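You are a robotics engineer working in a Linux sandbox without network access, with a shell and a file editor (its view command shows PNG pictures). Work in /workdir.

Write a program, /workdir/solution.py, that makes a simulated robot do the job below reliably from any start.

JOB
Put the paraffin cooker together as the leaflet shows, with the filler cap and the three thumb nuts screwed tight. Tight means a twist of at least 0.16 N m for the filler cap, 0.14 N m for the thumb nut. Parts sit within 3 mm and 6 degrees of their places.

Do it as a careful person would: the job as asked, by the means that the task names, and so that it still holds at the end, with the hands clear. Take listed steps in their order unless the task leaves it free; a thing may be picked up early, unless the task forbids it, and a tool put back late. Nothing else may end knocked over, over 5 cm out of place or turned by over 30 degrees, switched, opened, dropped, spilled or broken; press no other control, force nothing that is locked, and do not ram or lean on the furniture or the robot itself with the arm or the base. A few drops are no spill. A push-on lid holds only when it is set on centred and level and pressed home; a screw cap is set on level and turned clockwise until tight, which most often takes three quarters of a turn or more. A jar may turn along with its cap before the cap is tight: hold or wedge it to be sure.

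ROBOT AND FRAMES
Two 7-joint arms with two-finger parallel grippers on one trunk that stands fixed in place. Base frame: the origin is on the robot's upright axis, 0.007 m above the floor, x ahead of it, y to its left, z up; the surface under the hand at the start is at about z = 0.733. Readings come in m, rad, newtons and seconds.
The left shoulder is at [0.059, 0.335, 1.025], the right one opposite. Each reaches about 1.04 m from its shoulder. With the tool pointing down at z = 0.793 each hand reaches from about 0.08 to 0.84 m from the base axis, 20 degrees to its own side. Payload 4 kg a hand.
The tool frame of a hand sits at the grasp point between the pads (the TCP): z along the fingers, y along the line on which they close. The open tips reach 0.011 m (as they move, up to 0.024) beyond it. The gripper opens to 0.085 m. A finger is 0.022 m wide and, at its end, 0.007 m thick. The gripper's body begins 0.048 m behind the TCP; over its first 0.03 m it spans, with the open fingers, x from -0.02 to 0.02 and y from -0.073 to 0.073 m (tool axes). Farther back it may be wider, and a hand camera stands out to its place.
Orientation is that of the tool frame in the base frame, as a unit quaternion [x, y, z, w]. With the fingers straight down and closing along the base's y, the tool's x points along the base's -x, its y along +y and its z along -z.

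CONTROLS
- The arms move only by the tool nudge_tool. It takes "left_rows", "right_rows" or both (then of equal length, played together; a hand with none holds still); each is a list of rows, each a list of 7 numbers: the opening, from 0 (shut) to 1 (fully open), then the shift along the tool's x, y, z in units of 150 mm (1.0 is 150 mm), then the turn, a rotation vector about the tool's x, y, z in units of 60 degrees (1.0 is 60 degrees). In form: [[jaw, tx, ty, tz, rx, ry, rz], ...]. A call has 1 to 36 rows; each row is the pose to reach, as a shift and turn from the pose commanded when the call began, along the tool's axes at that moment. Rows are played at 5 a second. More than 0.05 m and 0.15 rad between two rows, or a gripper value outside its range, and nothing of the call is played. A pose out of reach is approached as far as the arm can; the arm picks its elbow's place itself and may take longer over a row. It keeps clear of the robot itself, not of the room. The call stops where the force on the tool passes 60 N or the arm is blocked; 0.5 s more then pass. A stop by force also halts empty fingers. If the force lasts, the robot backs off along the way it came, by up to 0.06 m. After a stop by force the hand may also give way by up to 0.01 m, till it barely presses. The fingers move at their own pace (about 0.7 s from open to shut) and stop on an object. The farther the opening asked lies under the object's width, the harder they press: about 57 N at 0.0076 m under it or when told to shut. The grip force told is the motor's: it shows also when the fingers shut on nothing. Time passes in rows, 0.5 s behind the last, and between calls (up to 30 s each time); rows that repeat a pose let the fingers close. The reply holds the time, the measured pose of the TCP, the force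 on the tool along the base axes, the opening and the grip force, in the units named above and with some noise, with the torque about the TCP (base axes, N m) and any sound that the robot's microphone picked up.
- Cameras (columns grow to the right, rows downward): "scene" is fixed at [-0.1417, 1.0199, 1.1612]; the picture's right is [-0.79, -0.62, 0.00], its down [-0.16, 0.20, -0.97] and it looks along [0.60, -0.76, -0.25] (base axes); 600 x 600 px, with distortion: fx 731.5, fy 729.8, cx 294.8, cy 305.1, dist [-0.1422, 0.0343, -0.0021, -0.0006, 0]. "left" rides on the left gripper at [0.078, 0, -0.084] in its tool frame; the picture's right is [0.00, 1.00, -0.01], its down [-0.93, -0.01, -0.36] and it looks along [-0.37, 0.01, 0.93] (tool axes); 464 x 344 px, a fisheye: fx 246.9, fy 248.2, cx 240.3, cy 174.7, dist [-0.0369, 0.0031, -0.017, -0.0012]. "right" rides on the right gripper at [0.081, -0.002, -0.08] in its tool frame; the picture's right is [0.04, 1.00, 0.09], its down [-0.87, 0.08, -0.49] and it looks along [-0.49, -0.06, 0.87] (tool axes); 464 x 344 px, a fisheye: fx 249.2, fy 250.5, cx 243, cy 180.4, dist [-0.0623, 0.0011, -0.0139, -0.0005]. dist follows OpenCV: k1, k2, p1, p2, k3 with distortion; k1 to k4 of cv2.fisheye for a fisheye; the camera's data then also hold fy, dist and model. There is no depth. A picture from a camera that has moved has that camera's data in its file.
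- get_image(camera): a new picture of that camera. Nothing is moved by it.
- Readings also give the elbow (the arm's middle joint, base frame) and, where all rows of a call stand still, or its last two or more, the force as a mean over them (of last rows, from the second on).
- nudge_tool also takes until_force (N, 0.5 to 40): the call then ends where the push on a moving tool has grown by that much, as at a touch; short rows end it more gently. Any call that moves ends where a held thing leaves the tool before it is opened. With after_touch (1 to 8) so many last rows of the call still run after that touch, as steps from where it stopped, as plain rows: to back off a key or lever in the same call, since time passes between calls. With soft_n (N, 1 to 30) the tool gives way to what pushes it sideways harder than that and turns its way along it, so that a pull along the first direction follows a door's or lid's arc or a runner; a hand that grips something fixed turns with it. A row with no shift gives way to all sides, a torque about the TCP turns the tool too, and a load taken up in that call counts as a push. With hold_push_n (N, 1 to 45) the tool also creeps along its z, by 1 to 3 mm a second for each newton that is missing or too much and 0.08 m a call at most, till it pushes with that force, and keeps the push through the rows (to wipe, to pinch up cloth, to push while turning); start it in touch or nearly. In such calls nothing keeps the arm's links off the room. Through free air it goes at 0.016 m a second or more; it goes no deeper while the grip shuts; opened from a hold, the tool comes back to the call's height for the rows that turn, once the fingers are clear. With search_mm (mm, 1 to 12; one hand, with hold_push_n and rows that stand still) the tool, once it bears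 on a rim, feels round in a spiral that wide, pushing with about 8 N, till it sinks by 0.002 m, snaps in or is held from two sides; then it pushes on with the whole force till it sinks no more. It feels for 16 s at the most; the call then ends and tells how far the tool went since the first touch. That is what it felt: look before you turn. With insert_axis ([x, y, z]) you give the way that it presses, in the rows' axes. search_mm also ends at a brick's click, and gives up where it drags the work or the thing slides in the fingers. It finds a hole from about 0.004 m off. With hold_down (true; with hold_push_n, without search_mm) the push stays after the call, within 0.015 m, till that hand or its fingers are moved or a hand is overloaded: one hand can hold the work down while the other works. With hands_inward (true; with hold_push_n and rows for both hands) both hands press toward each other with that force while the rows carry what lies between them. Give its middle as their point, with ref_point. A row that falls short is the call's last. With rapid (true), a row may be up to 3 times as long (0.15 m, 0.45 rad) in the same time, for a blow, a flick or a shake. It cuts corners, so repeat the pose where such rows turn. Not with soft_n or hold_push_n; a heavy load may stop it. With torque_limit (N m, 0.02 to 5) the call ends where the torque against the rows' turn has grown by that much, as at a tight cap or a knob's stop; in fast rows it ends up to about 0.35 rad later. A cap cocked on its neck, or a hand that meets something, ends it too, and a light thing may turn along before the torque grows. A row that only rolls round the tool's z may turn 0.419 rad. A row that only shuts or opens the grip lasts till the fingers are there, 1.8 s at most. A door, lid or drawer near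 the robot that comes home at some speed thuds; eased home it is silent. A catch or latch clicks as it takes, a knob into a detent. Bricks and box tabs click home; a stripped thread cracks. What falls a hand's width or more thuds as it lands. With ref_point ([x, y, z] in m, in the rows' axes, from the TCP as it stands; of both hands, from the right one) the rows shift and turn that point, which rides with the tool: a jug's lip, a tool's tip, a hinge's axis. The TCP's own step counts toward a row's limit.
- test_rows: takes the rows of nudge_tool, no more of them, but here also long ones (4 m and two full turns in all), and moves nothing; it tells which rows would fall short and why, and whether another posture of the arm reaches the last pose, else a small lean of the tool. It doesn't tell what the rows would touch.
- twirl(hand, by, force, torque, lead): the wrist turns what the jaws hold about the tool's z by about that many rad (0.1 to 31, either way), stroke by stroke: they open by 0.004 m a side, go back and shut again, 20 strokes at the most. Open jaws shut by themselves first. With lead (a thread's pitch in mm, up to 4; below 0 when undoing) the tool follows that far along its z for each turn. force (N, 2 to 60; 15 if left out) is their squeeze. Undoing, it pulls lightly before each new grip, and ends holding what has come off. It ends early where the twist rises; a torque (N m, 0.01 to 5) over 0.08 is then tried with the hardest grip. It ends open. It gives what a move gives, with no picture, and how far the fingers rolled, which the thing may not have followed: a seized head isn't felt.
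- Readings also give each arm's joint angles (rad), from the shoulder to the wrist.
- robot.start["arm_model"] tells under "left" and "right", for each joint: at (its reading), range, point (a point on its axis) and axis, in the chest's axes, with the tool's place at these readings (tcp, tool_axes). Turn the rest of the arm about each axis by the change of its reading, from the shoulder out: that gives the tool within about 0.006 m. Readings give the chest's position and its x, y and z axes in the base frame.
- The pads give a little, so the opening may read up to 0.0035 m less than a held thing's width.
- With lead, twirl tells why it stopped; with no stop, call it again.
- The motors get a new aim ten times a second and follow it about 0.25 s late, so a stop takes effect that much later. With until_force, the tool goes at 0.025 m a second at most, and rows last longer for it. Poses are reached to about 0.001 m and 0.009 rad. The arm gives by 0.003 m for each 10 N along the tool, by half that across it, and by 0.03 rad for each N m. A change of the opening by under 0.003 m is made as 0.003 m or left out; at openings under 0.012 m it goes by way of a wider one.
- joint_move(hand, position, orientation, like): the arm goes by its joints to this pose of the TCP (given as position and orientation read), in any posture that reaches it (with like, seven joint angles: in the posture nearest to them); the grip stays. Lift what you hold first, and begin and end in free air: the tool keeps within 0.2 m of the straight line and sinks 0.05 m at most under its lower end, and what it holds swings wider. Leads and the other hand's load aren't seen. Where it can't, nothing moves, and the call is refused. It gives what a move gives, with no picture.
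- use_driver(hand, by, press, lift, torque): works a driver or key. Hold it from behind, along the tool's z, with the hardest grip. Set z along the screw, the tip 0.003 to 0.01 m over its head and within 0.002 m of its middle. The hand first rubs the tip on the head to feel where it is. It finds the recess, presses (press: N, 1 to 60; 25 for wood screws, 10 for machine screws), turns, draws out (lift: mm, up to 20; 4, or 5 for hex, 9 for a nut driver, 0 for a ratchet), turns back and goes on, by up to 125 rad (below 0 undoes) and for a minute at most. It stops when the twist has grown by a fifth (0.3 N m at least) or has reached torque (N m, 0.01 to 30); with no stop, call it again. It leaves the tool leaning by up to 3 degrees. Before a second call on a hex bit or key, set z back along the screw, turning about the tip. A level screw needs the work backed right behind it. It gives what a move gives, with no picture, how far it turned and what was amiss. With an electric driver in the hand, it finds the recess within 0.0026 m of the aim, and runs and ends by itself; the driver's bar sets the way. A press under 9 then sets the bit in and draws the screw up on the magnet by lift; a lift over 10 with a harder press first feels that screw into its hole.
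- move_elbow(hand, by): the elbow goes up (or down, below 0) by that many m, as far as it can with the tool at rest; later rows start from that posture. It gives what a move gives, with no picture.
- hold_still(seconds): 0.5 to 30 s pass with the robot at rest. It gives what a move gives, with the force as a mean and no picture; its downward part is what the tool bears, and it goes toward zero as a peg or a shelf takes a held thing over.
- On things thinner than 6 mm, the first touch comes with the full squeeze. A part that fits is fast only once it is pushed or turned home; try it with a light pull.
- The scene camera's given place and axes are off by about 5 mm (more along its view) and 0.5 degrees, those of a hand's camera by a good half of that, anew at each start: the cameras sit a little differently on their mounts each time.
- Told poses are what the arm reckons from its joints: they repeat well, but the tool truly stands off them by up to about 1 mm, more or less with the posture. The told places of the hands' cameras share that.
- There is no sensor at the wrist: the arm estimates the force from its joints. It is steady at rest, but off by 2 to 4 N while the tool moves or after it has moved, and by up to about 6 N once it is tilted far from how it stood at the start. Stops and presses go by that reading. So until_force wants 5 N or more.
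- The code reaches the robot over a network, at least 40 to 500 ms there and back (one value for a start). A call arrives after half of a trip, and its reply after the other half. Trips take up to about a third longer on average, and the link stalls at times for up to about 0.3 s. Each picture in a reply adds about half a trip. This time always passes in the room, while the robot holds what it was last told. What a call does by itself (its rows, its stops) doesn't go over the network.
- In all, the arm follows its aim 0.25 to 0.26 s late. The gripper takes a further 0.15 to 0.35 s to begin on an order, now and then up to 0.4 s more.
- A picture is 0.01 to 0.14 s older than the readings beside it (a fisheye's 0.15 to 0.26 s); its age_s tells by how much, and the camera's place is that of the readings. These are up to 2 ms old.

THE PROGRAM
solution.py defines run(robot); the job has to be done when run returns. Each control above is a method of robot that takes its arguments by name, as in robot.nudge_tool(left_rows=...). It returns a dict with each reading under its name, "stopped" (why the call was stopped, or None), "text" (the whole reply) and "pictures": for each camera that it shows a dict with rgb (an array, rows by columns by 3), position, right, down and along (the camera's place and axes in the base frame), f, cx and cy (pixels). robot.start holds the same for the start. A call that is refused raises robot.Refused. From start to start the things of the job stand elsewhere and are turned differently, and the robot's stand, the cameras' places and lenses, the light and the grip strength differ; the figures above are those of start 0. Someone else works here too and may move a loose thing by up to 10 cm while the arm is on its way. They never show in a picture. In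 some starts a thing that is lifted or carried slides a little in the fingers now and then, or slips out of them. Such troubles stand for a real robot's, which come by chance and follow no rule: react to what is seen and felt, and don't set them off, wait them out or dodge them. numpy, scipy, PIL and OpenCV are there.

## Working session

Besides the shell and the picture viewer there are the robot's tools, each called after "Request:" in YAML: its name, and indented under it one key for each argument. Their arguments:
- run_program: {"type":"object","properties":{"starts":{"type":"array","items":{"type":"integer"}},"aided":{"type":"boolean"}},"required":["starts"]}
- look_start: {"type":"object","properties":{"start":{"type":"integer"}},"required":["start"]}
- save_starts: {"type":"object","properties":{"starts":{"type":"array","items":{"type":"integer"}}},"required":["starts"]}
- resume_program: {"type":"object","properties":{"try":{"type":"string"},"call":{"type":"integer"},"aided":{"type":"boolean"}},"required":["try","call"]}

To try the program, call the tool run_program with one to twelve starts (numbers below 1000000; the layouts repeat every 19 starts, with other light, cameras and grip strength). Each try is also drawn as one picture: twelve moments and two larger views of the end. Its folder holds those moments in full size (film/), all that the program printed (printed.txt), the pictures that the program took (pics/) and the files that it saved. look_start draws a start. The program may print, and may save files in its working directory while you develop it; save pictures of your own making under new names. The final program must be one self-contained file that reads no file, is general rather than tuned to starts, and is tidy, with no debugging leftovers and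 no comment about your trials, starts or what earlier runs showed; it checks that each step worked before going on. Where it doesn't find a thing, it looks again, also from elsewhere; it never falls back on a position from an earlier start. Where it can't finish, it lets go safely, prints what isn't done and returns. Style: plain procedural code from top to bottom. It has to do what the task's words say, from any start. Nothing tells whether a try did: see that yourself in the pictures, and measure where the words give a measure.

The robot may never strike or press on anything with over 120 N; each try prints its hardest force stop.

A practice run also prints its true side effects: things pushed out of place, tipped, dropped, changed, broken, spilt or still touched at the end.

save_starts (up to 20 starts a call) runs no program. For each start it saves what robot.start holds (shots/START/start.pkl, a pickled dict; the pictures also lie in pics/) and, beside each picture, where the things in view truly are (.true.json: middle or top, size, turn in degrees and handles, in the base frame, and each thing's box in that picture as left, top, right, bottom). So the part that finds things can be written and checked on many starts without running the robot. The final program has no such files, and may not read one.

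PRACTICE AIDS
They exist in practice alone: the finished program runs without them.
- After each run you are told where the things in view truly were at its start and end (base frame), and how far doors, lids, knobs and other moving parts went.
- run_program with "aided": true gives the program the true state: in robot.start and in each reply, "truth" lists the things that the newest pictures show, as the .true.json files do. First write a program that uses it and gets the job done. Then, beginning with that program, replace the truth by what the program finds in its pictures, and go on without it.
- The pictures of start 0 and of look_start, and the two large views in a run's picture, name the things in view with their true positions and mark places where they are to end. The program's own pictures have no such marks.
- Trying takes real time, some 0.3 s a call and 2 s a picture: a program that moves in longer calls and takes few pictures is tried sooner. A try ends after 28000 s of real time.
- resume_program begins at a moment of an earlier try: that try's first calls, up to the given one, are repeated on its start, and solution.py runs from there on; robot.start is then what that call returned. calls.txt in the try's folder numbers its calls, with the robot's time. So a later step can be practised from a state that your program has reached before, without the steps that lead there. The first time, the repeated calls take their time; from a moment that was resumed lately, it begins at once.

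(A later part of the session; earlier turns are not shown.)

```bash
cd /workdir/dev && wc -l src/*.py && cat src/a_motion.py
```

```text
  191 src/a_motion.py
  206 src/b_vision.py
  171 src/c_shapes.py
  301 src/d_plan.py
  241 src/e_find.py
  248 src/f_look.py
  339 src/g_work.py
 1697 total
"""Puts the paraffin cooker together: cap, wicks, sleeves, chimney, spreader, spacers, stand, nuts."""
from types import SimpleNamespace

import cv2
import numpy as np
from scipy.spatial import KDTree
from scipy.spatial.transform import Rotation

HANDS = ("left", "right")
SIDE = {"left": 1.0, "right": -1.0}
OTHER = {"left": "right", "right": "left"}
UP = np.array([0.0, 0.0, 1.0])
FINGERS_DOWN = np.diag([1.0, -1.0, -1.0])
FULL_OPENING = 0.085
UPPER_ARM, FOREARM, WRIST_TO_TCP = 0.421, 0.314, 0.31
WRIST_REACH, WRIST_BEND, WRIST_ROLL = (0.27, 0.715), (0.3, 1.95), 2.4


class Trouble(Exception):
    """A step did not go as it should."""


# ---------------------------------------------------------------- geometry

def norm(v):
    return float(np.linalg.norm(v))


def wrap(angle):
    return (angle + np.pi) % (2 * np.pi) - np.pi


def heading(angle):
    return np.array([np.cos(angle), np.sin(angle), 0.0])


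def bearing(v):
    return float(np.arctan2(v[1], v[0]))


def turn(vector):
    return Rotation.from_rotvec(vector).as_matrix()


def frame(position=(0, 0, 0), rotation=np.eye(3)):
    pose = np.eye(4)
    pose[:3, :3], pose[:3, 3] = rotation, position
    return pose


def inverse(pose):
    return frame(-pose[:3, :3].T @ pose[:3, 3], pose[:3, :3].T)


def apply(pose, points):
    return np.asarray(points) @ pose[:3, :3].T + pose[:3, 3]


def shifted(pose, by):
    return frame(pose[:3, 3] + by, pose[:3, :3])


def difference(pose, other):
    """The distance and the angle between two poses."""
    return norm((pose - other)[:3, 3]), Rotation.from_matrix(pose[:3, :3] @ other[:3, :3].T).magnitude()


def upright(pose):
    return pose[2, 2] > 0.9


def lying(pose):
    return bool(abs(pose[2, 2]) <= 0.9)


def spun(angle):
    return frame(rotation=turn(angle * UP))


def attitude(yaw, lean=0.0):
    """Tool axes with the camera on the side of yaw and the fingers leaning out that way."""
    return turn(yaw * UP) @ turn([0, -lean, 0]) @ FINGERS_DOWN


# ---------------------------------------------------------------- moving

def measured(job, hand):
    return frame(job.reply[hand + "_position"],
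                 Rotation.from_quat(job.reply[hand + "_orientation"]).as_matrix())


def nearer_hand(point):
    return "left" if point[1] > 0 else "right"


def outward(job, hand, point):
    return bearing(point - job.shoulder[hand])


def wrist(pose):
    return apply(pose, [0, 0, -WRIST_TO_TCP])


def strain(job, hand, pose):
    """How hard a pose is for the arm: about 0 if easy, infinite if out of its reach."""
    span = wrist(pose) - job.shoulder[hand]
    length = norm(span)
    if not WRIST_REACH[0] < length < WRIST_REACH[1]:
        return np.inf
    slope = np.arcsin(span[2] / length) - np.arccos(
        (length ** 2 + FOREARM ** 2 - UPPER_ARM ** 2) / (2 * length * FOREARM))
    bend = np.arccos(pose[:3, 2] @ (np.cos(slope) * heading(bearing(span)) + np.sin(slope) * UP))
    roll = abs(angles(job, hand, pose)[2] - outward(job, hand, pose[:3, 3]))
    if not WRIST_BEND[0] < bend < WRIST_BEND[1] or roll > WRIST_ROLL:
        return np.inf
    return 0.1 * roll ** 2 + 20 * max(length - 0.67, 0) + max(bend - 1.7, 0.7 - bend, 0)


def angles(job, hand, pose):
    """The tool's tilt off the vertical and its yaw, on the branch that the wrist can roll through."""
    axis = np.cross(-UP, pose[:3, 2])
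    tilt = axis / (norm(axis) + 1e-12) * np.arctan2(norm(axis), -pose[2, 2])
    yaw = bearing(turn(-tilt) @ pose[:3, 0])
    middle = outward(job, hand, pose[:3, 3])
    return np.array([tilt[0], tilt[1], middle + wrap(yaw - middle)])


def line(job, hand, start, goal, step=0.04, twist=0.13):
    a, b = angles(job, hand, start), angles(job, hand, goal)
    shift = goal[:3, 3] - start[:3, 3]
    count = int(max(norm(shift) / step, (norm((b - a)[:2]) + abs((b - a)[2])) / twist)) + 1
    poses = []
    for t in np.arange(1, count + 1) / count:
        x, y, yaw = a + (b - a) * t
        poses.append(frame(start[:3, 3] + shift * t, turn([x, y, 0]) @ attitude(yaw)))
    return poses


def play(job, hand, poses, **options):
    """Sends poses as rows, counted from where the tool stands. Tells whether it got to the last."""
    for first in range(0, len(poses), 36):
        back = inverse(measured(job, hand))
        rows = []
        for pose in poses[first:first + 36]:
            step = back @ pose
            twist = Rotation.from_matrix(step[:3, :3]).as_rotvec()
            rows.append([min(job.jaw[hand] / FULL_OPENING, 1), *step[:3, 3] / 0.15, *twist / (np.pi / 3)])
        job.reply = job.robot.nudge_tool(**{hand + "_rows": np.round(rows, 6).tolist()}, **options)
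        part = job.held[hand]
        if part and ("left the tool" in (job.reply["stopped"] or "") or job.reply[hand + "_opening"] < 0.001):
            job.held[hand] = None
            raise Trouble(f"the {part.kind} slipped out of the fingers")
        short, askew = difference(measured(job, hand), pose)
        if job.reply["stopped"] or short > 0.006 or askew > 0.06:
            return False
    return True


def move(job, hand, goal, step=0.04, rest=0, **options):
    return play(job, hand, line(job, hand, measured(job, hand), goal, step) + [goal] * rest, **options)


def rise(job, hand, by, step=0.015):
    move(job, hand, shifted(measured(job, hand), by * UP), step, rest=2)


def set_jaw(job, hand, opening):
    job.jaw[hand] = opening
    play(job, hand, [measured(job, hand)] * 2)
    return job.reply[hand + "_opening"]


def park_pose(hand):
    return frame([0.30, 0.62 * SIDE[hand], 1.08], attitude(0.85 * SIDE[hand]))


def swing(job, hand, goal):
    """Goes by the joints to high over the goal, with the elbow up and the wrist unwound. Tells whether it could."""
    level = job.table + 0.34
    if measured(job, hand)[2, 3] < level - 0.02:
        rise(job, hand, level - measured(job, hand)[2, 3], step=0.04)
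    if measured(job, hand)[2, 3] < level - 0.08:
        return False
    try:
        job.reply = job.robot.joint_move(
            hand=hand, position=np.maximum(goal[:3, 3], (-1, -1, level)).tolist(),
            orientation=Rotation.from_matrix(goal[:3, :3]).as_quat().tolist(),
            like=[-SIDE[hand] * outward(job, hand, goal[:3, 3]), 0.2, 0.0, 1.6, 0.0, 1.4, 0.0])
    except job.robot.Refused:
        return False
    return True
```

```bash
cd /workdir/dev && cat src/g_work.py
```

```text
# ---------------------------------------------------------------- handling parts

def pick(job, hand, part, grip):
    """Looks at a loose part from close by, takes it in this grip and lifts it."""
    park(job, OTHER[hand])
    job.jaw[hand] = width(job, part.kind) + PICK_GAP
    check_around(job, hand, middle(job, part))
    stations = overhead(job, hand, middle(job, part), 0.15), shifted(part.pose @ grip, 0.02 * UP)
    views = [look_from(job, hand, pose) for pose in stations]
    see_loose(job, part, views)
    for up in (0.012, 0):
        if not move(job, hand, shifted(part.pose @ grip, up * UP), step=0.005, rest=2 * (up == 0), until_force=10):
            break
    if difference(measured(job, hand), part.pose @ grip)[0] > 0.0025:
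        raise Trouble(f"the fingers met something beside the {part.kind}")
    views.append(snapshot(job, hand))
    see_loose(job, part, views)
    close_on(job, hand, width(job, part.kind), part.kind)
    job.loose = [other for other in job.loose if other is not part]
    job.held[hand], part.home, part.taken = part, part.pose, measured(job, hand)
    held = inverse(tool_at(job, views[-1])) @ part.pose
    square_to_pads = turn(np.cross(held[:3, 2], held[:3, 2] * (1, 0, 1)))
    part.pose = frame((held[0, 3], inverse(grip)[1, 3], held[2, 3]), square_to_pads @ held[:3, :3])
    rise(job, hand, 0.025, step=0.01)
    if not see_held(job, hand, snapshot(job, hand)) or lying(part.home):
        inspect(job, hand)


def release(job, hand):
    part, job.held[hand] = job.held[hand], None
    set_jaw(job, hand, release_width(job, part.kind))
    return part


def lower(job, hand, goal):
    """Lowers the tool toward the goal till it bears on something. Tells how far above the goal that is."""
    above = (measured(job, hand) - goal)[2, 3]
    for up in [up for up in (0.03, 0.012) if up < above - 0.012] + [-0.005]:
        if not move(job, hand, shifted(goal, up * UP), step=0.005 if up > 0 else 0.002, until_force=7):
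            break
    return (measured(job, hand) - goal)[2, 3]


def best_release(job, hand, goal, drop):
    """Which of the tool's poses for letting the held part go at its goal is the least awkward."""
    part = job.held[hand]
    poses = releases(job, part.kind, inverse(part.pose), shifted(goal, 0.004 * UP))
    cost = costs(job, poses, release_width(job, part.kind), obstacles(job), drop - 0.01)[HANDS.index(hand)]
    if cost.min() == np.inf:
        raise Trouble(f"the hand has no room to put the {part.kind} down")
    return cost.argmin()


def put(job, hand, step):
    """Carries the held part over its seat, lines it up by sight and lowers it in."""
    part, inspected = job.held[hand], False

    def goal(up):
        return shifted(releases(job, part.kind, inverse(part.pose), job.tank @ step.seat)[best], up * UP)

    for offset in ((0, 0, 0),) * 3 + ((1, 0, 0), (-1, 0, 0), (0, 1, 0), (0, -1, 0)):
        best = best_release(job, hand, job.tank @ step.seat, step.drop)
        view = look_from(job, hand, goal(step.mouth + 0.02))
        steady = see_held(job, hand, view)
        if not see_tank(job, hand, [view]):
            seek_tank(job, hand)
            continue
        move(job, hand, goal(step.mouth + 0.012), step=0.015, rest=2)
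        view = snapshot(job, hand)
        see_tank(job, hand, [view])
        if see_held(job, hand, view) or steady or inspected:
            aside = frame(0.0012 * np.array(offset))
            for up in (0.008, 0.005, 0.003):
                move(job, hand, aside @ goal(step.mouth + up))
            if any(lower(job, hand, aside @ goal(0)) < step.slack for _ in range(2)):
                release(job, hand)
                if part.kind == "chimney":
                    rim = heading(bearing(apply(measured(job, hand), 0.018 * UP) - job.tank[:3, 3]))
                    move(job, hand, shifted(measured(job, hand), 0.011 * rim + 0.002 * UP), step=0.002, rest=2)
                return
            move(job, hand, aside @ goal(step.mouth + 0.012), step=0.015, rest=2)
        if not any(offset):
            inspect(job, hand)
            inspected = True
    raise Trouble(f"the {part.kind} does not go into its place")


def look_at_seat(job, hand, kind, seat):
    """The pose of a part that sits in a seat or askew on it; None if the seat is empty."""
    shape, spot = job.shapes[kind], apply(job.tank @ seat, height(job.shapes[kind]) * UP)
    park(job, OTHER[hand])
    travel(job, hand, measured(job, hand))
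    job.jaw[hand] = 0.06
    views = [look_from(job, hand, pose) for pose in round_about(job, hand, spot + 0.045 * UP, (-0.9, 0.9))]
    if not see_tank(job, hand, views):
        seek_tank(job, hand)
    seat, least = job.tank @ seat, LEAST_SUPPORT[kind]
    blockers = placed_shape(cooker_shape(job, but=kind if kind in THREADS else None), job.tank).solids
    if kind == "wick":
        pose, matches = locate(job, views, shape, seat, (0.0005, 0.0005, 0.001, 0.02, 0.02, 0), (2, 1.5), blockers)
        mouth = make_shape("mouth", job.size, rings=[(0, 0, 4.05, 17.0)])
        return pose if support(matches) > max(0.9 * least, borne_out(job, views, mouth, seat, blockers)) else None
    tries = []
    for by in (np.zeros(6), *((0.005, 0.005, 0.008, 0.08, 0.08, 0.04) * job.chance.normal(size=(120, 6)))):
        guess = nudged(seat, (*by[:2], abs(by[2]), *by[3:]))
        pose, matches = locate(job, views, shape, guess, (0.002, 0.002, 0.003, 0.03, 0.03, 0.01), (6, 4, 3, 2, 1.5), blockers)
        tries.append((support(matches), pose))
        if tries[0][0] > max(1.25 * least, 0.45):
            break
    score, pose = max(tries, key=lambda result: result[0])
    return pose if score > 1.1 * least else None


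def in_place(job, pose, seat, above=0.0025):
    if pose is None:
        return False
    off = inverse(job.tank @ seat) @ pose
    return norm(off[:2, 3]) < 0.0045 and -0.005 < off[2, 3] < above and off[2, 2] > np.cos(0.07)


def close_on(job, hand, grasp, name):
    if abs(set_jaw(job, hand, 0) - grasp) > 0.003:
        raise Trouble(f"the fingers did not close on the {name}")


def reach_cooker(job, hand, grip, away):
    """Brings the open hand to a grip that is given in the tank's axes, by sight, from this far away."""
    travel(job, hand, shifted(job.tank @ grip, away))
    for share, step in ((1, 0.015), (0, 0.005)):
        if not see_tank(job, hand, [snapshot(job, hand)]):
            raise Trouble("the tank is no longer where it was")
        if not move(job, hand, shifted(job.tank @ grip, share * away), step, rest=2, until_force=12):
            raise Trouble("the fingers met something on the cooker")


def turn_tank(job, angle):
    _, hand, handle, grip = plan_turning(job, angle)
    park(job, OTHER[hand])
    job.jaw[hand] = release_width(job, handle)
    reach_cooker(job, hand, grip, 0.04 * UP)
    set_jaw(job, hand, width(job, handle) if handle == "tubes" else 0)
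    arc = np.linspace(0, angle, int(abs(angle) / 0.07))
    play(job, hand, [job.tank @ spun(share) @ grip for share in (*arc, angle, angle)])
    job.tank = job.tank @ spun(bearing((inverse(job.tank) @ measured(job, hand) @ inverse(grip))[:3, 0]))
    set_jaw(job, hand, release_width(job, handle))
    rise(job, hand, 0.04, step=0.008)
    if not see_tank(job, hand, [snapshot(job, hand)]):
        seek_tank(job, hand)


def arranged(job, planner):
    """The planner's plan, after turning the tank if that makes the work much easier."""
    plan, tank = planner(), job.tank
    best = plan[0], 0
    for angle in np.radians((30, -30, 60, -60, 90, -90, 120, -120)):
        cost = 3 + abs(angle) / 2
        if cost + 3 < best[0] and plan_turning(job, angle)[0] < np.inf:
            job.tank = tank @ spun(angle)
            best = min(best, (cost + planner()[0], angle), key=lambda option: option[0])
            job.tank = tank
    if best[1]:
        turn_tank(job, best[1])
        plan = planner()
    return plan


def screw(job, part, step):
    """Turns a cap or nut down with one hand, stroke by stroke, while the other holds the cooker."""
    lead, needed = THREADS[part.kind]
    seat = shifted(step.seat, -job.size * lead * needed * UP)
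    cost, *plan = arranged(job, lambda: plan_screwing(job, part, seat, needed))
    if cost == np.inf:
        raise Trouble(f"the hands have no room to screw the {part.kind} on")
    hand, grips, hold, opening = plan
    holder, wide = OTHER[hand], width(job, part.kind) + STROKE_GAP
    park(job, hand)
    job.jaw[holder] = opening
    reach_cooker(job, holder, hold, (drawn_back(job.tank @ hold) - job.tank @ hold)[:3, 3])
    close_on(job, holder, opening - PICK_GAP, "cooker")
    job.jaw[hand] = wide
    reach_cooker(job, hand, grips[0], 0.025 * UP)
    poses, turned, stiff = list(job.tank @ grips), 0.0, 0
    while stiff < 3 and turned < 1.5 * needed + 8:
        close_on(job, hand, width(job, part.kind), part.kind)
        play(job, hand, poses[:0:-3][::-1], rapid=True, torque_limit=TWIST)
        reached = int(np.argmin([difference(measured(job, hand), pose)[1] for pose in poses]))
        stiff = stiff + 1 if "torque" in (job.reply["stopped"] or "") and reached < 12 else 0
        turned += 0.1 * reached
        job.jaw[hand] = wide
        play(job, hand, [measured(job, hand)] + poses[:reached:3][::-1], rapid=True)
    part.pose = seat
    rise(job, hand, 0.03)
    set_jaw(job, holder, opening)
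    move(job, holder, drawn_back(measured(job, holder)), step=0.02)
    above = 0.003 if job.setbacks else 0.0008
    if not in_place(job, look_at_seat(job, hand, part.kind, seat), seat, above):
        raise Trouble(f"the {part.kind} is not screwed home")


# ---------------------------------------------------------------- the job

# In the leaflet's order: the part, its places on the tank, and the heights of its seat and of the way in (mm).
LEAFLET = (("cap", [(NECK_CIRCLE, 0)], 63.3, 72.2), ("wick", TUBES, 63.0, TUBE_TOP),
           ("narrow sleeve", [(0, 0)], TANK_TOP, 102.0), ("wide sleeve", [(0, 0)], TANK_TOP, 141.5),
           ("chimney", [(0, 0)], TANK_TOP, 141.5), ("spreader", [(0, 0)], 133.7, 141.5),
           ("spacer", RODS, TANK_TOP, ROD_TOP), ("stand", [(0, 0)], 148.2, ROD_TOP), ("nut", RODS, 162.2, ROD_TOP))
# The lead (m a radian) and the turn (rad) that about takes a thread home.
THREADS = {"cap": (0.00052, 4.5), "nut": (0.000145, 45.0)}
TWIST, ATTEMPTS = 0.35, 6


def make_steps(job):
    unit = job.size / 1000
    return [SimpleNamespace(kind=kind, seat=frame(unit * np.array([x, y, z])), mouth=unit * (mouth - z),
                            drop=unit * (max(mouth + 40, ROD_TOP + 30) - z), slack=0.007 if kind == "wick" else 0.004)
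            for kind, places, z, mouth in LEAFLET for x, y in places]


def set_down(job, hand, goal):
    travel(job, hand, goal)
    lower(job, hand, goal)
    part = release(job, hand)
    part.pose = measured(job, hand) @ part.pose
    job.loose.append(part)


def let_go(job):
    """Puts back what the hands hold and draws them away."""
    for hand in HANDS:
        if job.jaw[hand] == 0 and not job.held[hand]:
            set_jaw(job, hand, job.reply[hand + "_opening"] + STROKE_GAP)
            if measured(job, hand)[2, 2] > -0.65:
                move(job, hand, drawn_back(measured(job, hand)), step=0.02)
    for hand in sorted(HANDS, key=lambda hand: (bool(job.held[hand]), -measured(job, hand)[2, 3])):
        part = job.held[hand]
        if part:
            set_down(job, hand, shifted(part.taken, (part.home - part.taken @ part.pose)[:3, 3]))
        park(job, hand)


def set_aside(job, hand, part, grip, goal):
    pick(job, hand, part, grip)
    set_down(job, hand, releases(job, part.kind, inverse(part.pose), goal)[best_release(job, hand, goal, 0.06)])


def free(job, part):
    """Makes a part easier to get at: lays it out anew, or moves its neighbour away, or pushes it into the open."""
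    skin = apply(part.pose, job.shapes[part.kind].skin)
    near = [(gaps(apply(other.pose, job.shapes[other.kind].skin), skin).min(), other) for other in job.loose]
    for gap, other in sorted(near, key=lambda pair: pair[0]):
        step = next(step for step in make_steps(job)[len(job.fitted):] if step.kind == other.kind)
        cost, *plan = plan_aside(job, other, step) if gap < 0.045 else NO_PLAN
        if cost < np.inf:
            return set_aside(job, *plan)
    cost, *plan = plan_push(job, part)
    if cost < np.inf:
        hand, first, last = plan
        park(job, OTHER[hand])
        travel(job, hand, first)
        job.jaw[hand] = 0.001
        if move(job, hand, first, step=0.005, until_force=8):
            move(job, hand, last, step=0.003, until_force=10)
    raise Trouble(f"no hand gets at the {part.kind} as it lay")


def get_at(job, step):
    """The hand, the part and the grip for a step, after making room if need be."""
    for _ in range(4):
        parts = [part for part in job.loose if part.kind == step.kind]
        if not parts:
            raise Trouble(f"no {step.kind} is to be seen")
        cost, *plan = arranged(job, lambda: cheapest(
            plan_transfer(job, part, job.tank @ step.seat, step.drop) for part in parts))
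        if cost < np.inf:
            return plan
        free(job, parts[job.setbacks % len(parts)])
    raise Trouble(f"no hand gets at the {step.kind}")


def fit_part(job, step):
    """Brings a part of the step's kind to its seat, unless one has dropped into it."""
    pose = None
    if job.setbacks and missing(job, step.kind):
        pose = look_at_seat(job, nearer_hand(job.tank[:3, 3]), step.kind, step.seat)
    if not in_place(job, pose, step.seat):
        if pose is not None:
            job.loose.append(SimpleNamespace(kind=step.kind, pose=pose))
        hand, part, grip = get_at(job, step)
        pick(job, hand, part, grip)
        put(job, hand, step)
        if not in_place(job, look_at_seat(job, hand, step.kind, step.seat), step.seat):
            raise Trouble(f"the {step.kind} does not sit in its place")
    job.fitted.append(SimpleNamespace(kind=step.kind, pose=step.seat))


def persist(job, action, *arguments):
    """Does a thing; after trouble it lets go, looks at everything anew and tries again."""
    for job.setbacks in range(ATTEMPTS):
        try:
            if job.setbacks or not job.calibrated:
                let_go(job)
                take_stock(job)
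            return action(job, *arguments)
        except (Trouble, job.robot.Refused) as trouble:
            print(f"Trouble: {trouble}.")
    raise Trouble("trying again did not help")


def new_job(robot):
    start = robot.start
    return SimpleNamespace(
        robot=robot, reply=start, size=1.0, shapes=make_shapes(1.0), table=np.mean(TABLE_LEVELS), calibrated=False,
        tank=frame(), loose=[], fitted=[], clutter=np.zeros((0, 3)), spots=np.zeros((0, 3)), mount={},
        setbacks=0, chance=np.random.default_rng(0),
        fix={hand: np.eye(4) for hand in HANDS}, held={hand: None for hand in HANDS},
        jaw={hand: start[hand + "_opening"] for hand in HANDS},
        shoulder={hand: np.add(start["chest position"], start["arm_model"][hand]["point"][1]) for hand in HANDS})


def assemble(job):
    for step in persist(job, make_steps)[len(job.fitted):]:
        persist(job, fit_part, step)
        if step.kind in THREADS:
            persist(job, screw, job.fitted[-1], step)


def run(robot):
    job = new_job(robot)
    try:
        assemble(job)
    except Trouble as trouble:
        print(f"Stopped: {trouble}. Not done:", ", ".join(step.kind for step in make_steps(job)[len(job.fitted):]))
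    for _ in range(ATTEMPTS):
        try:
            return let_go(job)
        except (Trouble, robot.Refused) as trouble:
            print(f"Trouble: {trouble}.")
```

```bash
cd /workdir/dev && cat src/d_plan.py
```

```text
# ---------------------------------------------------------------- planning

# Where each part is pinched, in mm: off its axis along x and y, the tips' height when it stands and when it lies,
# its width there, and how much wider the fingers open to let it go.
GRIPS = {"cap": (0, 0, 3.0, 3.0, 28.0, 7), "wick": (0, 0, 20.0, 13.0, 12.2, 7),
         "narrow sleeve": (0, 0, 58.0, 48.0, 53.0, 7), "wide sleeve": (0, 47.3, 65.0, 62.0, 3.0, 4.5),
         "chimney": (0, 59.5, 69.0, 67.0, 3.0, 8), "spreader": (0, 0, 14.5, 14.5, 13.8, 7),
         "spacer": (0, 0, 68.0, 40.0, 14.2, 7), "stand": (54.0, 0, 11.0, 11.0, 5.3, 7),
         "nut": (0, 0, 3.5, 2.0, 22.6, 7), "tubes": (0, 0, 69.0, 69.0, 57.0, 17)}
PINCH_DEPTH, PICK_GAP, STROKE_GAP = 0.007, 0.014, 0.01
LEANS = (0.0, 0.15, 0.3, 0.45, 0.6, 0.75)
LYING_LEANS = (-0.45, -0.6, -0.75, 0.9, 1.05, 1.2, 1.35, 1.5)
ALL_LEANS = np.arange(-2.65, 2.8, 0.15)
NO_PLAN = (np.inf,)


def cheapest(plans):
    return min([NO_PLAN, *plans], key=lambda plan: plan[0])


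def width(job, kind):
    return GRIPS[kind][4] * job.size / 1000


def release_width(job, kind):
    return width(job, kind) + GRIPS[kind][5] / 1000


def spins(kind):
    return np.radians(range(0, 360, {"stand": 120, "tubes": 30}.get(kind, 10)))


def sides(kind):
    return (1, -1) if GRIPS[kind][1] else (1,)


def grip_pose(job, kind, lean, side=1):
    """The tool's pose in the part's axes."""
    x, y, tips = np.array(GRIPS[kind][:3]) * job.size / 1000
    pinch = (x, side * y, tips + PINCH_DEPTH * np.cos(lean) + 0.011 * abs(np.sin(lean)))
    return frame(pinch, attitude(np.pi, lean)) @ frame([0, 0, PINCH_DEPTH - tip_reach(width(job, kind))])


def obstacles(job, but=None, clutter=True):
    """Points on all that stands on the table."""
    points = [apply(job.tank, job.shapes["tank"].skin)] + [job.clutter] * clutter
    points += [apply(job.tank @ part.pose, job.shapes[part.kind].skin) for part in job.fitted if part is not but]
    points += [apply(part.pose, job.shapes[part.kind].skin) for part in job.loose if part is not but]
    return np.concatenate(points)


def hand_boxes(opening):
    return np.concatenate([finger_boxes(opening), WRIST_BOXES])


def clearance(points, pose, boxes, most=0.03):
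    """The gap between points and boxes that are given in the axes of pose; square boxes count as round."""
    low, high = boxes[:, 0], boxes[:, 1]
    local = apply(inverse(pose), points)
    local = local[((local > low.min(axis=0) - most) & (local < high.max(axis=0) + most)).all(axis=1)]
    beyond = np.maximum(np.maximum(low - local[:, None], local[:, None] - high), 0)
    square = (boxes[..., 0] == boxes[..., 1]).all(axis=1)
    beyond[:, square, 0] = np.maximum(np.hypot(local[:, :1], local[:, 1:2]) - high[square, 0], 0)
    beyond[:, square, 1] = 0
    return float(np.sqrt((beyond ** 2).sum(axis=2).min(initial=most ** 2)))


def lowest(pose, boxes):
    return pose[2, 3] + (boxes * pose[2, :3]).min(axis=1).sum(axis=1).min()


def costs(job, poses, opening, points, rise):
    """For each hand, how awkward it is to come down by rise to each of the poses.

    After setbacks chance has a say, so that a new attempt does not repeat the last.
    """
    boxes = hand_boxes(opening)
    result = np.array([[strain(job, hand, pose) + strain(job, hand, shifted(pose, rise * UP))
                        for pose in poses] for hand in HANDS])
    for i in np.flatnonzero(np.isfinite(result).any(axis=0)):
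        gap = clearance(points, poses[i], boxes)
        free = gap > 0.0005 and lowest(poses[i], boxes) > job.table - 0.001
        result[:, i] += 0.008 / gap if free else np.inf
    return result + job.setbacks * job.chance.random(result.shape)


def tipped(job, kind, grip):
    """How a part stands in its seat till it is let go.

    No finger fits between the chimney and the wide sleeve, so the chimney is set down on its far edge
    and then guided upright between the opened fingers.
    """
    if kind != "chimney":
        return np.eye(4)
    toward = heading(bearing(apply(grip, 0.018 * UP)))
    edge = -girth(job.shapes[kind]) * toward
    return frame(edge + 0.0006 * toward, turn(0.125 * np.cross(toward, UP))) @ frame(-edge)


def releases(job, kind, grip, goal):
    """The tool's poses that bring a part, held in this grip, to its goal."""
    if lying(goal):
        return [goal @ spun(-bearing(grip[:3, 2])) @ grip]
    stance = tipped(job, kind, grip) if goal[2, 3] > job.table + 0.03 else np.eye(4)
    return [goal @ spun(spin) @ stance @ grip for spin in spins(kind)]


def grips_on(job, part, lean, side):
    """The grips, in the part's axes, that have this lean and suit the way it stands or lies."""
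    grips = [spun(spin) @ grip_pose(job, part.kind, lean, side) for spin in spins(part.kind)]
    if upright(part.pose):
        return grips
    floor = apply(part.pose, job.shapes[part.kind].skin)[:, 2].min() + 0.001
    pad = finger_boxes(width(job, part.kind))[1:2]
    base = part.pose @ frame(np.diff(GRIPS[part.kind][2:4]) * job.size / 1000 * UP)
    return [inverse(part.pose) @ shifted(pose, max(floor - lowest(pose, pad), 0) * UP)
            for pose in base @ grips if abs(pose[2, 1]) < 0.09 and pose[2, 2] < -0.3]


def plan_transfer(job, part, goal, drop):
    """The cost, hand, part and grip that leave the most room both at the part and at its goal."""
    points, kind, best = obstacles(job, part), part.kind, NO_PLAN
    for lean in ALL_LEANS if lying(goal) else LEANS if upright(part.pose) else LYING_LEANS:
        for side in sides(kind):
            grips, slant = grips_on(job, part, lean, side), 3 * lean * upright(part.pose)
            if not grips or slant > best[0]:
                continue
            take = costs(job, part.pose @ grips, width(job, kind) + PICK_GAP, points, 0.11)
            give = costs(job, releases(job, kind, grips[0], shifted(goal, 0.003 * UP)),
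                         release_width(job, kind), points, drop)
            for i, hand in enumerate(HANDS):
                total = take[i].min() + give[i].min() + slant + max(-SIDE[hand] * part.pose[1, 3], 0)
                if total < best[0]:
                    best = total, hand, part, grips[take[i].argmin()]
    return best


def plan_aside(job, part, step):
    """The cost, hand, part, grip and goal for moving a part to a bare spot from where it can go to its seat."""
    shape, pose, plans = job.shapes[part.kind], part.pose, []
    room = np.minimum(job.spots[:, 2], gaps(job.spots, obstacles(job))) - max(girth(shape), height(shape) / 2)
    spots = job.spots[(room > 0.012) & (np.hypot(*job.spots[:, :2].T) < 0.95) & (job.spots[:, 1] * pose[1, 3] > -0.02)]
    stance = np.eye(4) if upright(pose) else on_its_side(shape)
    for x, y, _ in job.chance.permutation(np.tile(spots, (3, 1)))[:60]:
        goal = frame((x, y, job.table)) @ spun(job.chance.uniform(1.2, 2 * np.pi - 1.2)) @ stance
        cost, *plan = plan_transfer(job, part, goal, 0.06)
        if cost < cheapest(plans)[0]:
            part.pose = goal
            plans.append((cost + min(plan_transfer(job, part, job.tank @ step.seat, step.drop)[0], 20), *plan, goal))
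            part.pose = pose
    return cheapest(plans)


def plan_push(job, part):
    """The cost, the hand and its first and last pose for pushing a part out of a corner with the shut fingers."""
    points, skin, plans = obstacles(job, part), apply(part.pose, job.shapes[part.kind].skin), []
    centre = np.append(middle(job, part)[:2], skin[:, 2].min())
    walls, pads = points[points[:, 2] > centre[2] + 0.004], finger_boxes(0)[1:3]
    for angle in bearing(part.pose[:3, 2]) + np.radians(range(0, 360, 30)):
        way = heading(angle)
        room = [gaps(skin + by * way, walls).min() for by in (0, 0.025, 0.05)]
        if min(room) < room[0] - 0.003:
            continue
        behind = centre - (((centre - skin) @ way).max() + 0.017) * way
        firsts = [frame(behind + aside * np.cross(UP, way), attitude(angle + yaw, lean)) @ frame(-tip_reach(0) * UP)
                  for aside in (0, -0.006, 0.006) for yaw in np.radians(range(0, 360, 45)) for lean in (0, 0.35, 0.7, -0.4)]
        firsts = [shifted(pose, (centre[2] + 0.003 - lowest(pose, pads)) * UP) for pose in firsts]
        cost = sum(costs(job, [shifted(pose, by * way) for pose in firsts], 0, points, 0.08) for by in (0, 0.03, 0.06))
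        i, j = np.unravel_index(cost.argmin(), cost.shape)
        plans.append((cost[i, j] / 3 + 0.2 / room[2], HANDS[i], firsts[j], shifted(firsts[j], 0.06 * way)))
    return cheapest(plans)


def safe_height(job, hand, pose, points, floor):
    """The least height of the tool, from that of the pose up, at which hand and load are in free air."""
    bodies = [(np.eye(4), hand_boxes(max(job.jaw[hand], job.reply[hand + "_opening"])))]
    if job.held[hand]:
        shape = job.shapes[job.held[hand].kind]
        bodies.append((job.held[hand].pose, np.array([[shape.skin.min(axis=0), shape.skin.max(axis=0)]])))
    while any(lowest(pose @ at, boxes) < job.table + floor or clearance(points, pose @ at, boxes) < 0.015
              for at, boxes in bodies):
        pose = shifted(pose, 0.008 * UP)
    return pose[2, 3]


def route(job, hand, goal):
    """Poses that lead to the goal, or as low over it as is safe, rising over what stands in the way."""
    start = measured(job, hand)
    points = np.concatenate([obstacles(job), hand_points(job, OTHER[hand], measured(job, OTHER[hand]))])
    way = [start] + line(job, hand, start, goal, step=0.03)
    heights = np.array([safe_height(job, hand, pose, points, 0.11 if norm((pose - goal)[:2, 3]) > 0.05 else 0.055)
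                        for pose in way])
    heights = np.minimum(np.maximum.accumulate(heights), np.maximum.accumulate(heights[::-1])[::-1])
    poses = [start]
    for i, pose in enumerate(way):
        raised = shifted(pose, (heights[max(i - 1, 0):i + 2].max() - pose[2, 3]) * UP)
        poses += line(job, hand, poses[-1], raised, twist=0.135) + [raised] * (i in (0, len(way) - 1))
    return poses[1:] + poses[-1:]


def travel(job, hand, goal):
    """Goes to the goal by the straight route or, where the arm cannot follow that, by the joints."""
    poses = route(job, hand, goal)
    if min(norm(wrist(pose) - job.shoulder[hand]) for pose in poses) > WRIST_REACH[0] - 0.01:
        if play(job, hand, poses):
            return
        if job.reply["stopped"]:
            raise Trouble(f"the {hand} arm met something on its way")
    if not (swing(job, hand, goal) and play(job, hand, route(job, hand, goal))):
        raise Trouble(f"the {hand} arm did not get where it should")


def park(job, hand):
    pose = park_pose(hand)
    if difference(measured(job, hand), pose)[0] > 0.04 and (job.held[OTHER[hand]] or not swing(job, hand, pose)):
        travel(job, hand, pose)
        swing(job, hand, pose)


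def hand_points(job, hand, pose):
    """Points on the hand and along the forearm."""
    points = np.concatenate([corners(*box) for box in (*WRIST_BOXES, ((-0.02, -0.04, -0.04), (0.02, 0.04, 0.02)))])
    points = apply(pose, np.concatenate([points, (points[::2] + points[1::2]) / 2]))
    return np.concatenate([points, np.linspace(wrist(pose), (wrist(pose) + job.shoulder[hand]) / 2 + 0.2 * UP, 6)])


def plan_stroke(job, hand, part, seat):
    """The longest clockwise run of grips, in the tank's axes, that the hand can turn a part through."""
    points, best = obstacles(job, part), []
    first = outward(job, hand, (job.tank @ seat)[:3, 3]) - bearing(-job.tank[:3, 0])
    for lean in LEANS:
        grips = [shifted(seat, 0.003 * UP) @ spun(first + spin) @ grip_pose(job, part.kind, lean)
                 for spin in np.arange(2.2, -2.25, -0.1)]
        cost = costs(job, job.tank @ grips, width(job, part.kind) + STROKE_GAP, points, 0.04)[HANDS.index(hand)]
        for count in range(len(grips), int(1.4 * len(best)) + 2, -1):
            sums = np.convolve(np.where(cost < 6, cost, 1e6), np.ones(count), "valid")
            if sums.min() < 1e6:
                best = grips[sums.argmin():][:count]
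                break
    return best


def drawn_back(pose, share=1.0):
    return pose @ frame([0, 0, -0.07 * share])


def plan_hold(job, hand, sweep):
    """Where the hand can hold a rod or its spacer, well away from the other hand's sweep, and its cost."""
    covered = any(part.kind == "spacer" for part in job.fitted)
    holds = [frame(np.array([*rod, 100 if covered else 150]) * job.size / 1000,
                   attitude(bearing(rod) + np.pi + aslant, lean)) @ frame([0, 0, -0.012])
             for rod in RODS for aslant in np.linspace(-1.8, 1.8, 13) for lean in (0.55, 0.8, 1.05, 1.3)]
    opening = (0.028 if covered else 0.02)
    points, boxes = obstacles(job), hand_boxes(opening)
    other = np.concatenate([hand_points(job, OTHER[hand], pose) for pose in sweep])
    best = np.inf, None, opening
    for hold in holds:
        pose = job.tank @ hold
        cost = strain(job, hand, pose) + strain(job, hand, shifted(drawn_back(pose), 0.1 * UP))
        if cost < best[0]:
            apart = clearance(other, pose, boxes, 0.12)
            gap = min(clearance(points, drawn_back(pose, share), boxes) for share in (0, 0.5, 1))
            cost += 0.01 / gap + 0.15 / apart if gap > 0.003 and apart > 0.03 else np.inf
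            if cost < best[0]:
                best = cost, hold, opening
    return best


def plan_screwing(job, part, seat, angle):
    """The cost, the hand that turns and its grips, and where and how wide open the other takes hold."""
    plans, work = [NO_PLAN], 2 * angle + 15
    for hand in HANDS:
        stroke = plan_stroke(job, hand, part, seat)
        for grips in (stroke, stroke[:len(stroke) // 2], stroke[len(stroke) // 2:]):
            if len(grips) > 5 and work / len(grips) < cheapest(plans)[0]:
                cost, *hold = plan_hold(job, OTHER[hand], job.tank @ (grips[::3] + grips[-1:]))
                plans.append((cost / 2 + work / len(grips), hand, grips, *hold))
    return cheapest(plans)


def plan_turning(job, angle):
    """The cost, the hand, the handle and the grip on it (in the tank's axes) for turning the tank where it stands.

    The fingers fit between the wick tubes like a spanner. Later the tight filler cap serves, but only
    clockwise, and in the end a fin of the stand.
    """
    fitted, plans = {part.kind: part for part in job.fitted}, []
    handles = {"tubes": "narrow sleeve" not in fitted, "cap": "wick" in fitted and angle < 0, "stand": "stand" in fitted}
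    for kind in filter(handles.get, handles):
        base = shifted(fitted[kind].pose, 0.003 * UP) if kind in fitted else np.eye(4)
        points = obstacles(job, fitted.get(kind))
        for lean in LEANS[:3 if kind == "tubes" else 5]:
            grips = [base @ spun(spin) @ grip_pose(job, kind, lean) for spin in spins(kind)]
            cost = costs(job, job.tank @ grips, release_width(job, kind), points, 0.04) + 10 * (kind == "cap")
            for i, j in np.argwhere(cost < np.inf):
                arc = [strain(job, HANDS[i], shifted(job.tank @ spun(share * angle) @ grips[j], 0.04 * UP))
                       for share in (0.25, 0.5, 0.75, 1)]
                plans.append((cost[i, j] + max(arc) + 6 * lean, HANDS[i], kind, grips[j]))
    return cheapest(plans)
```

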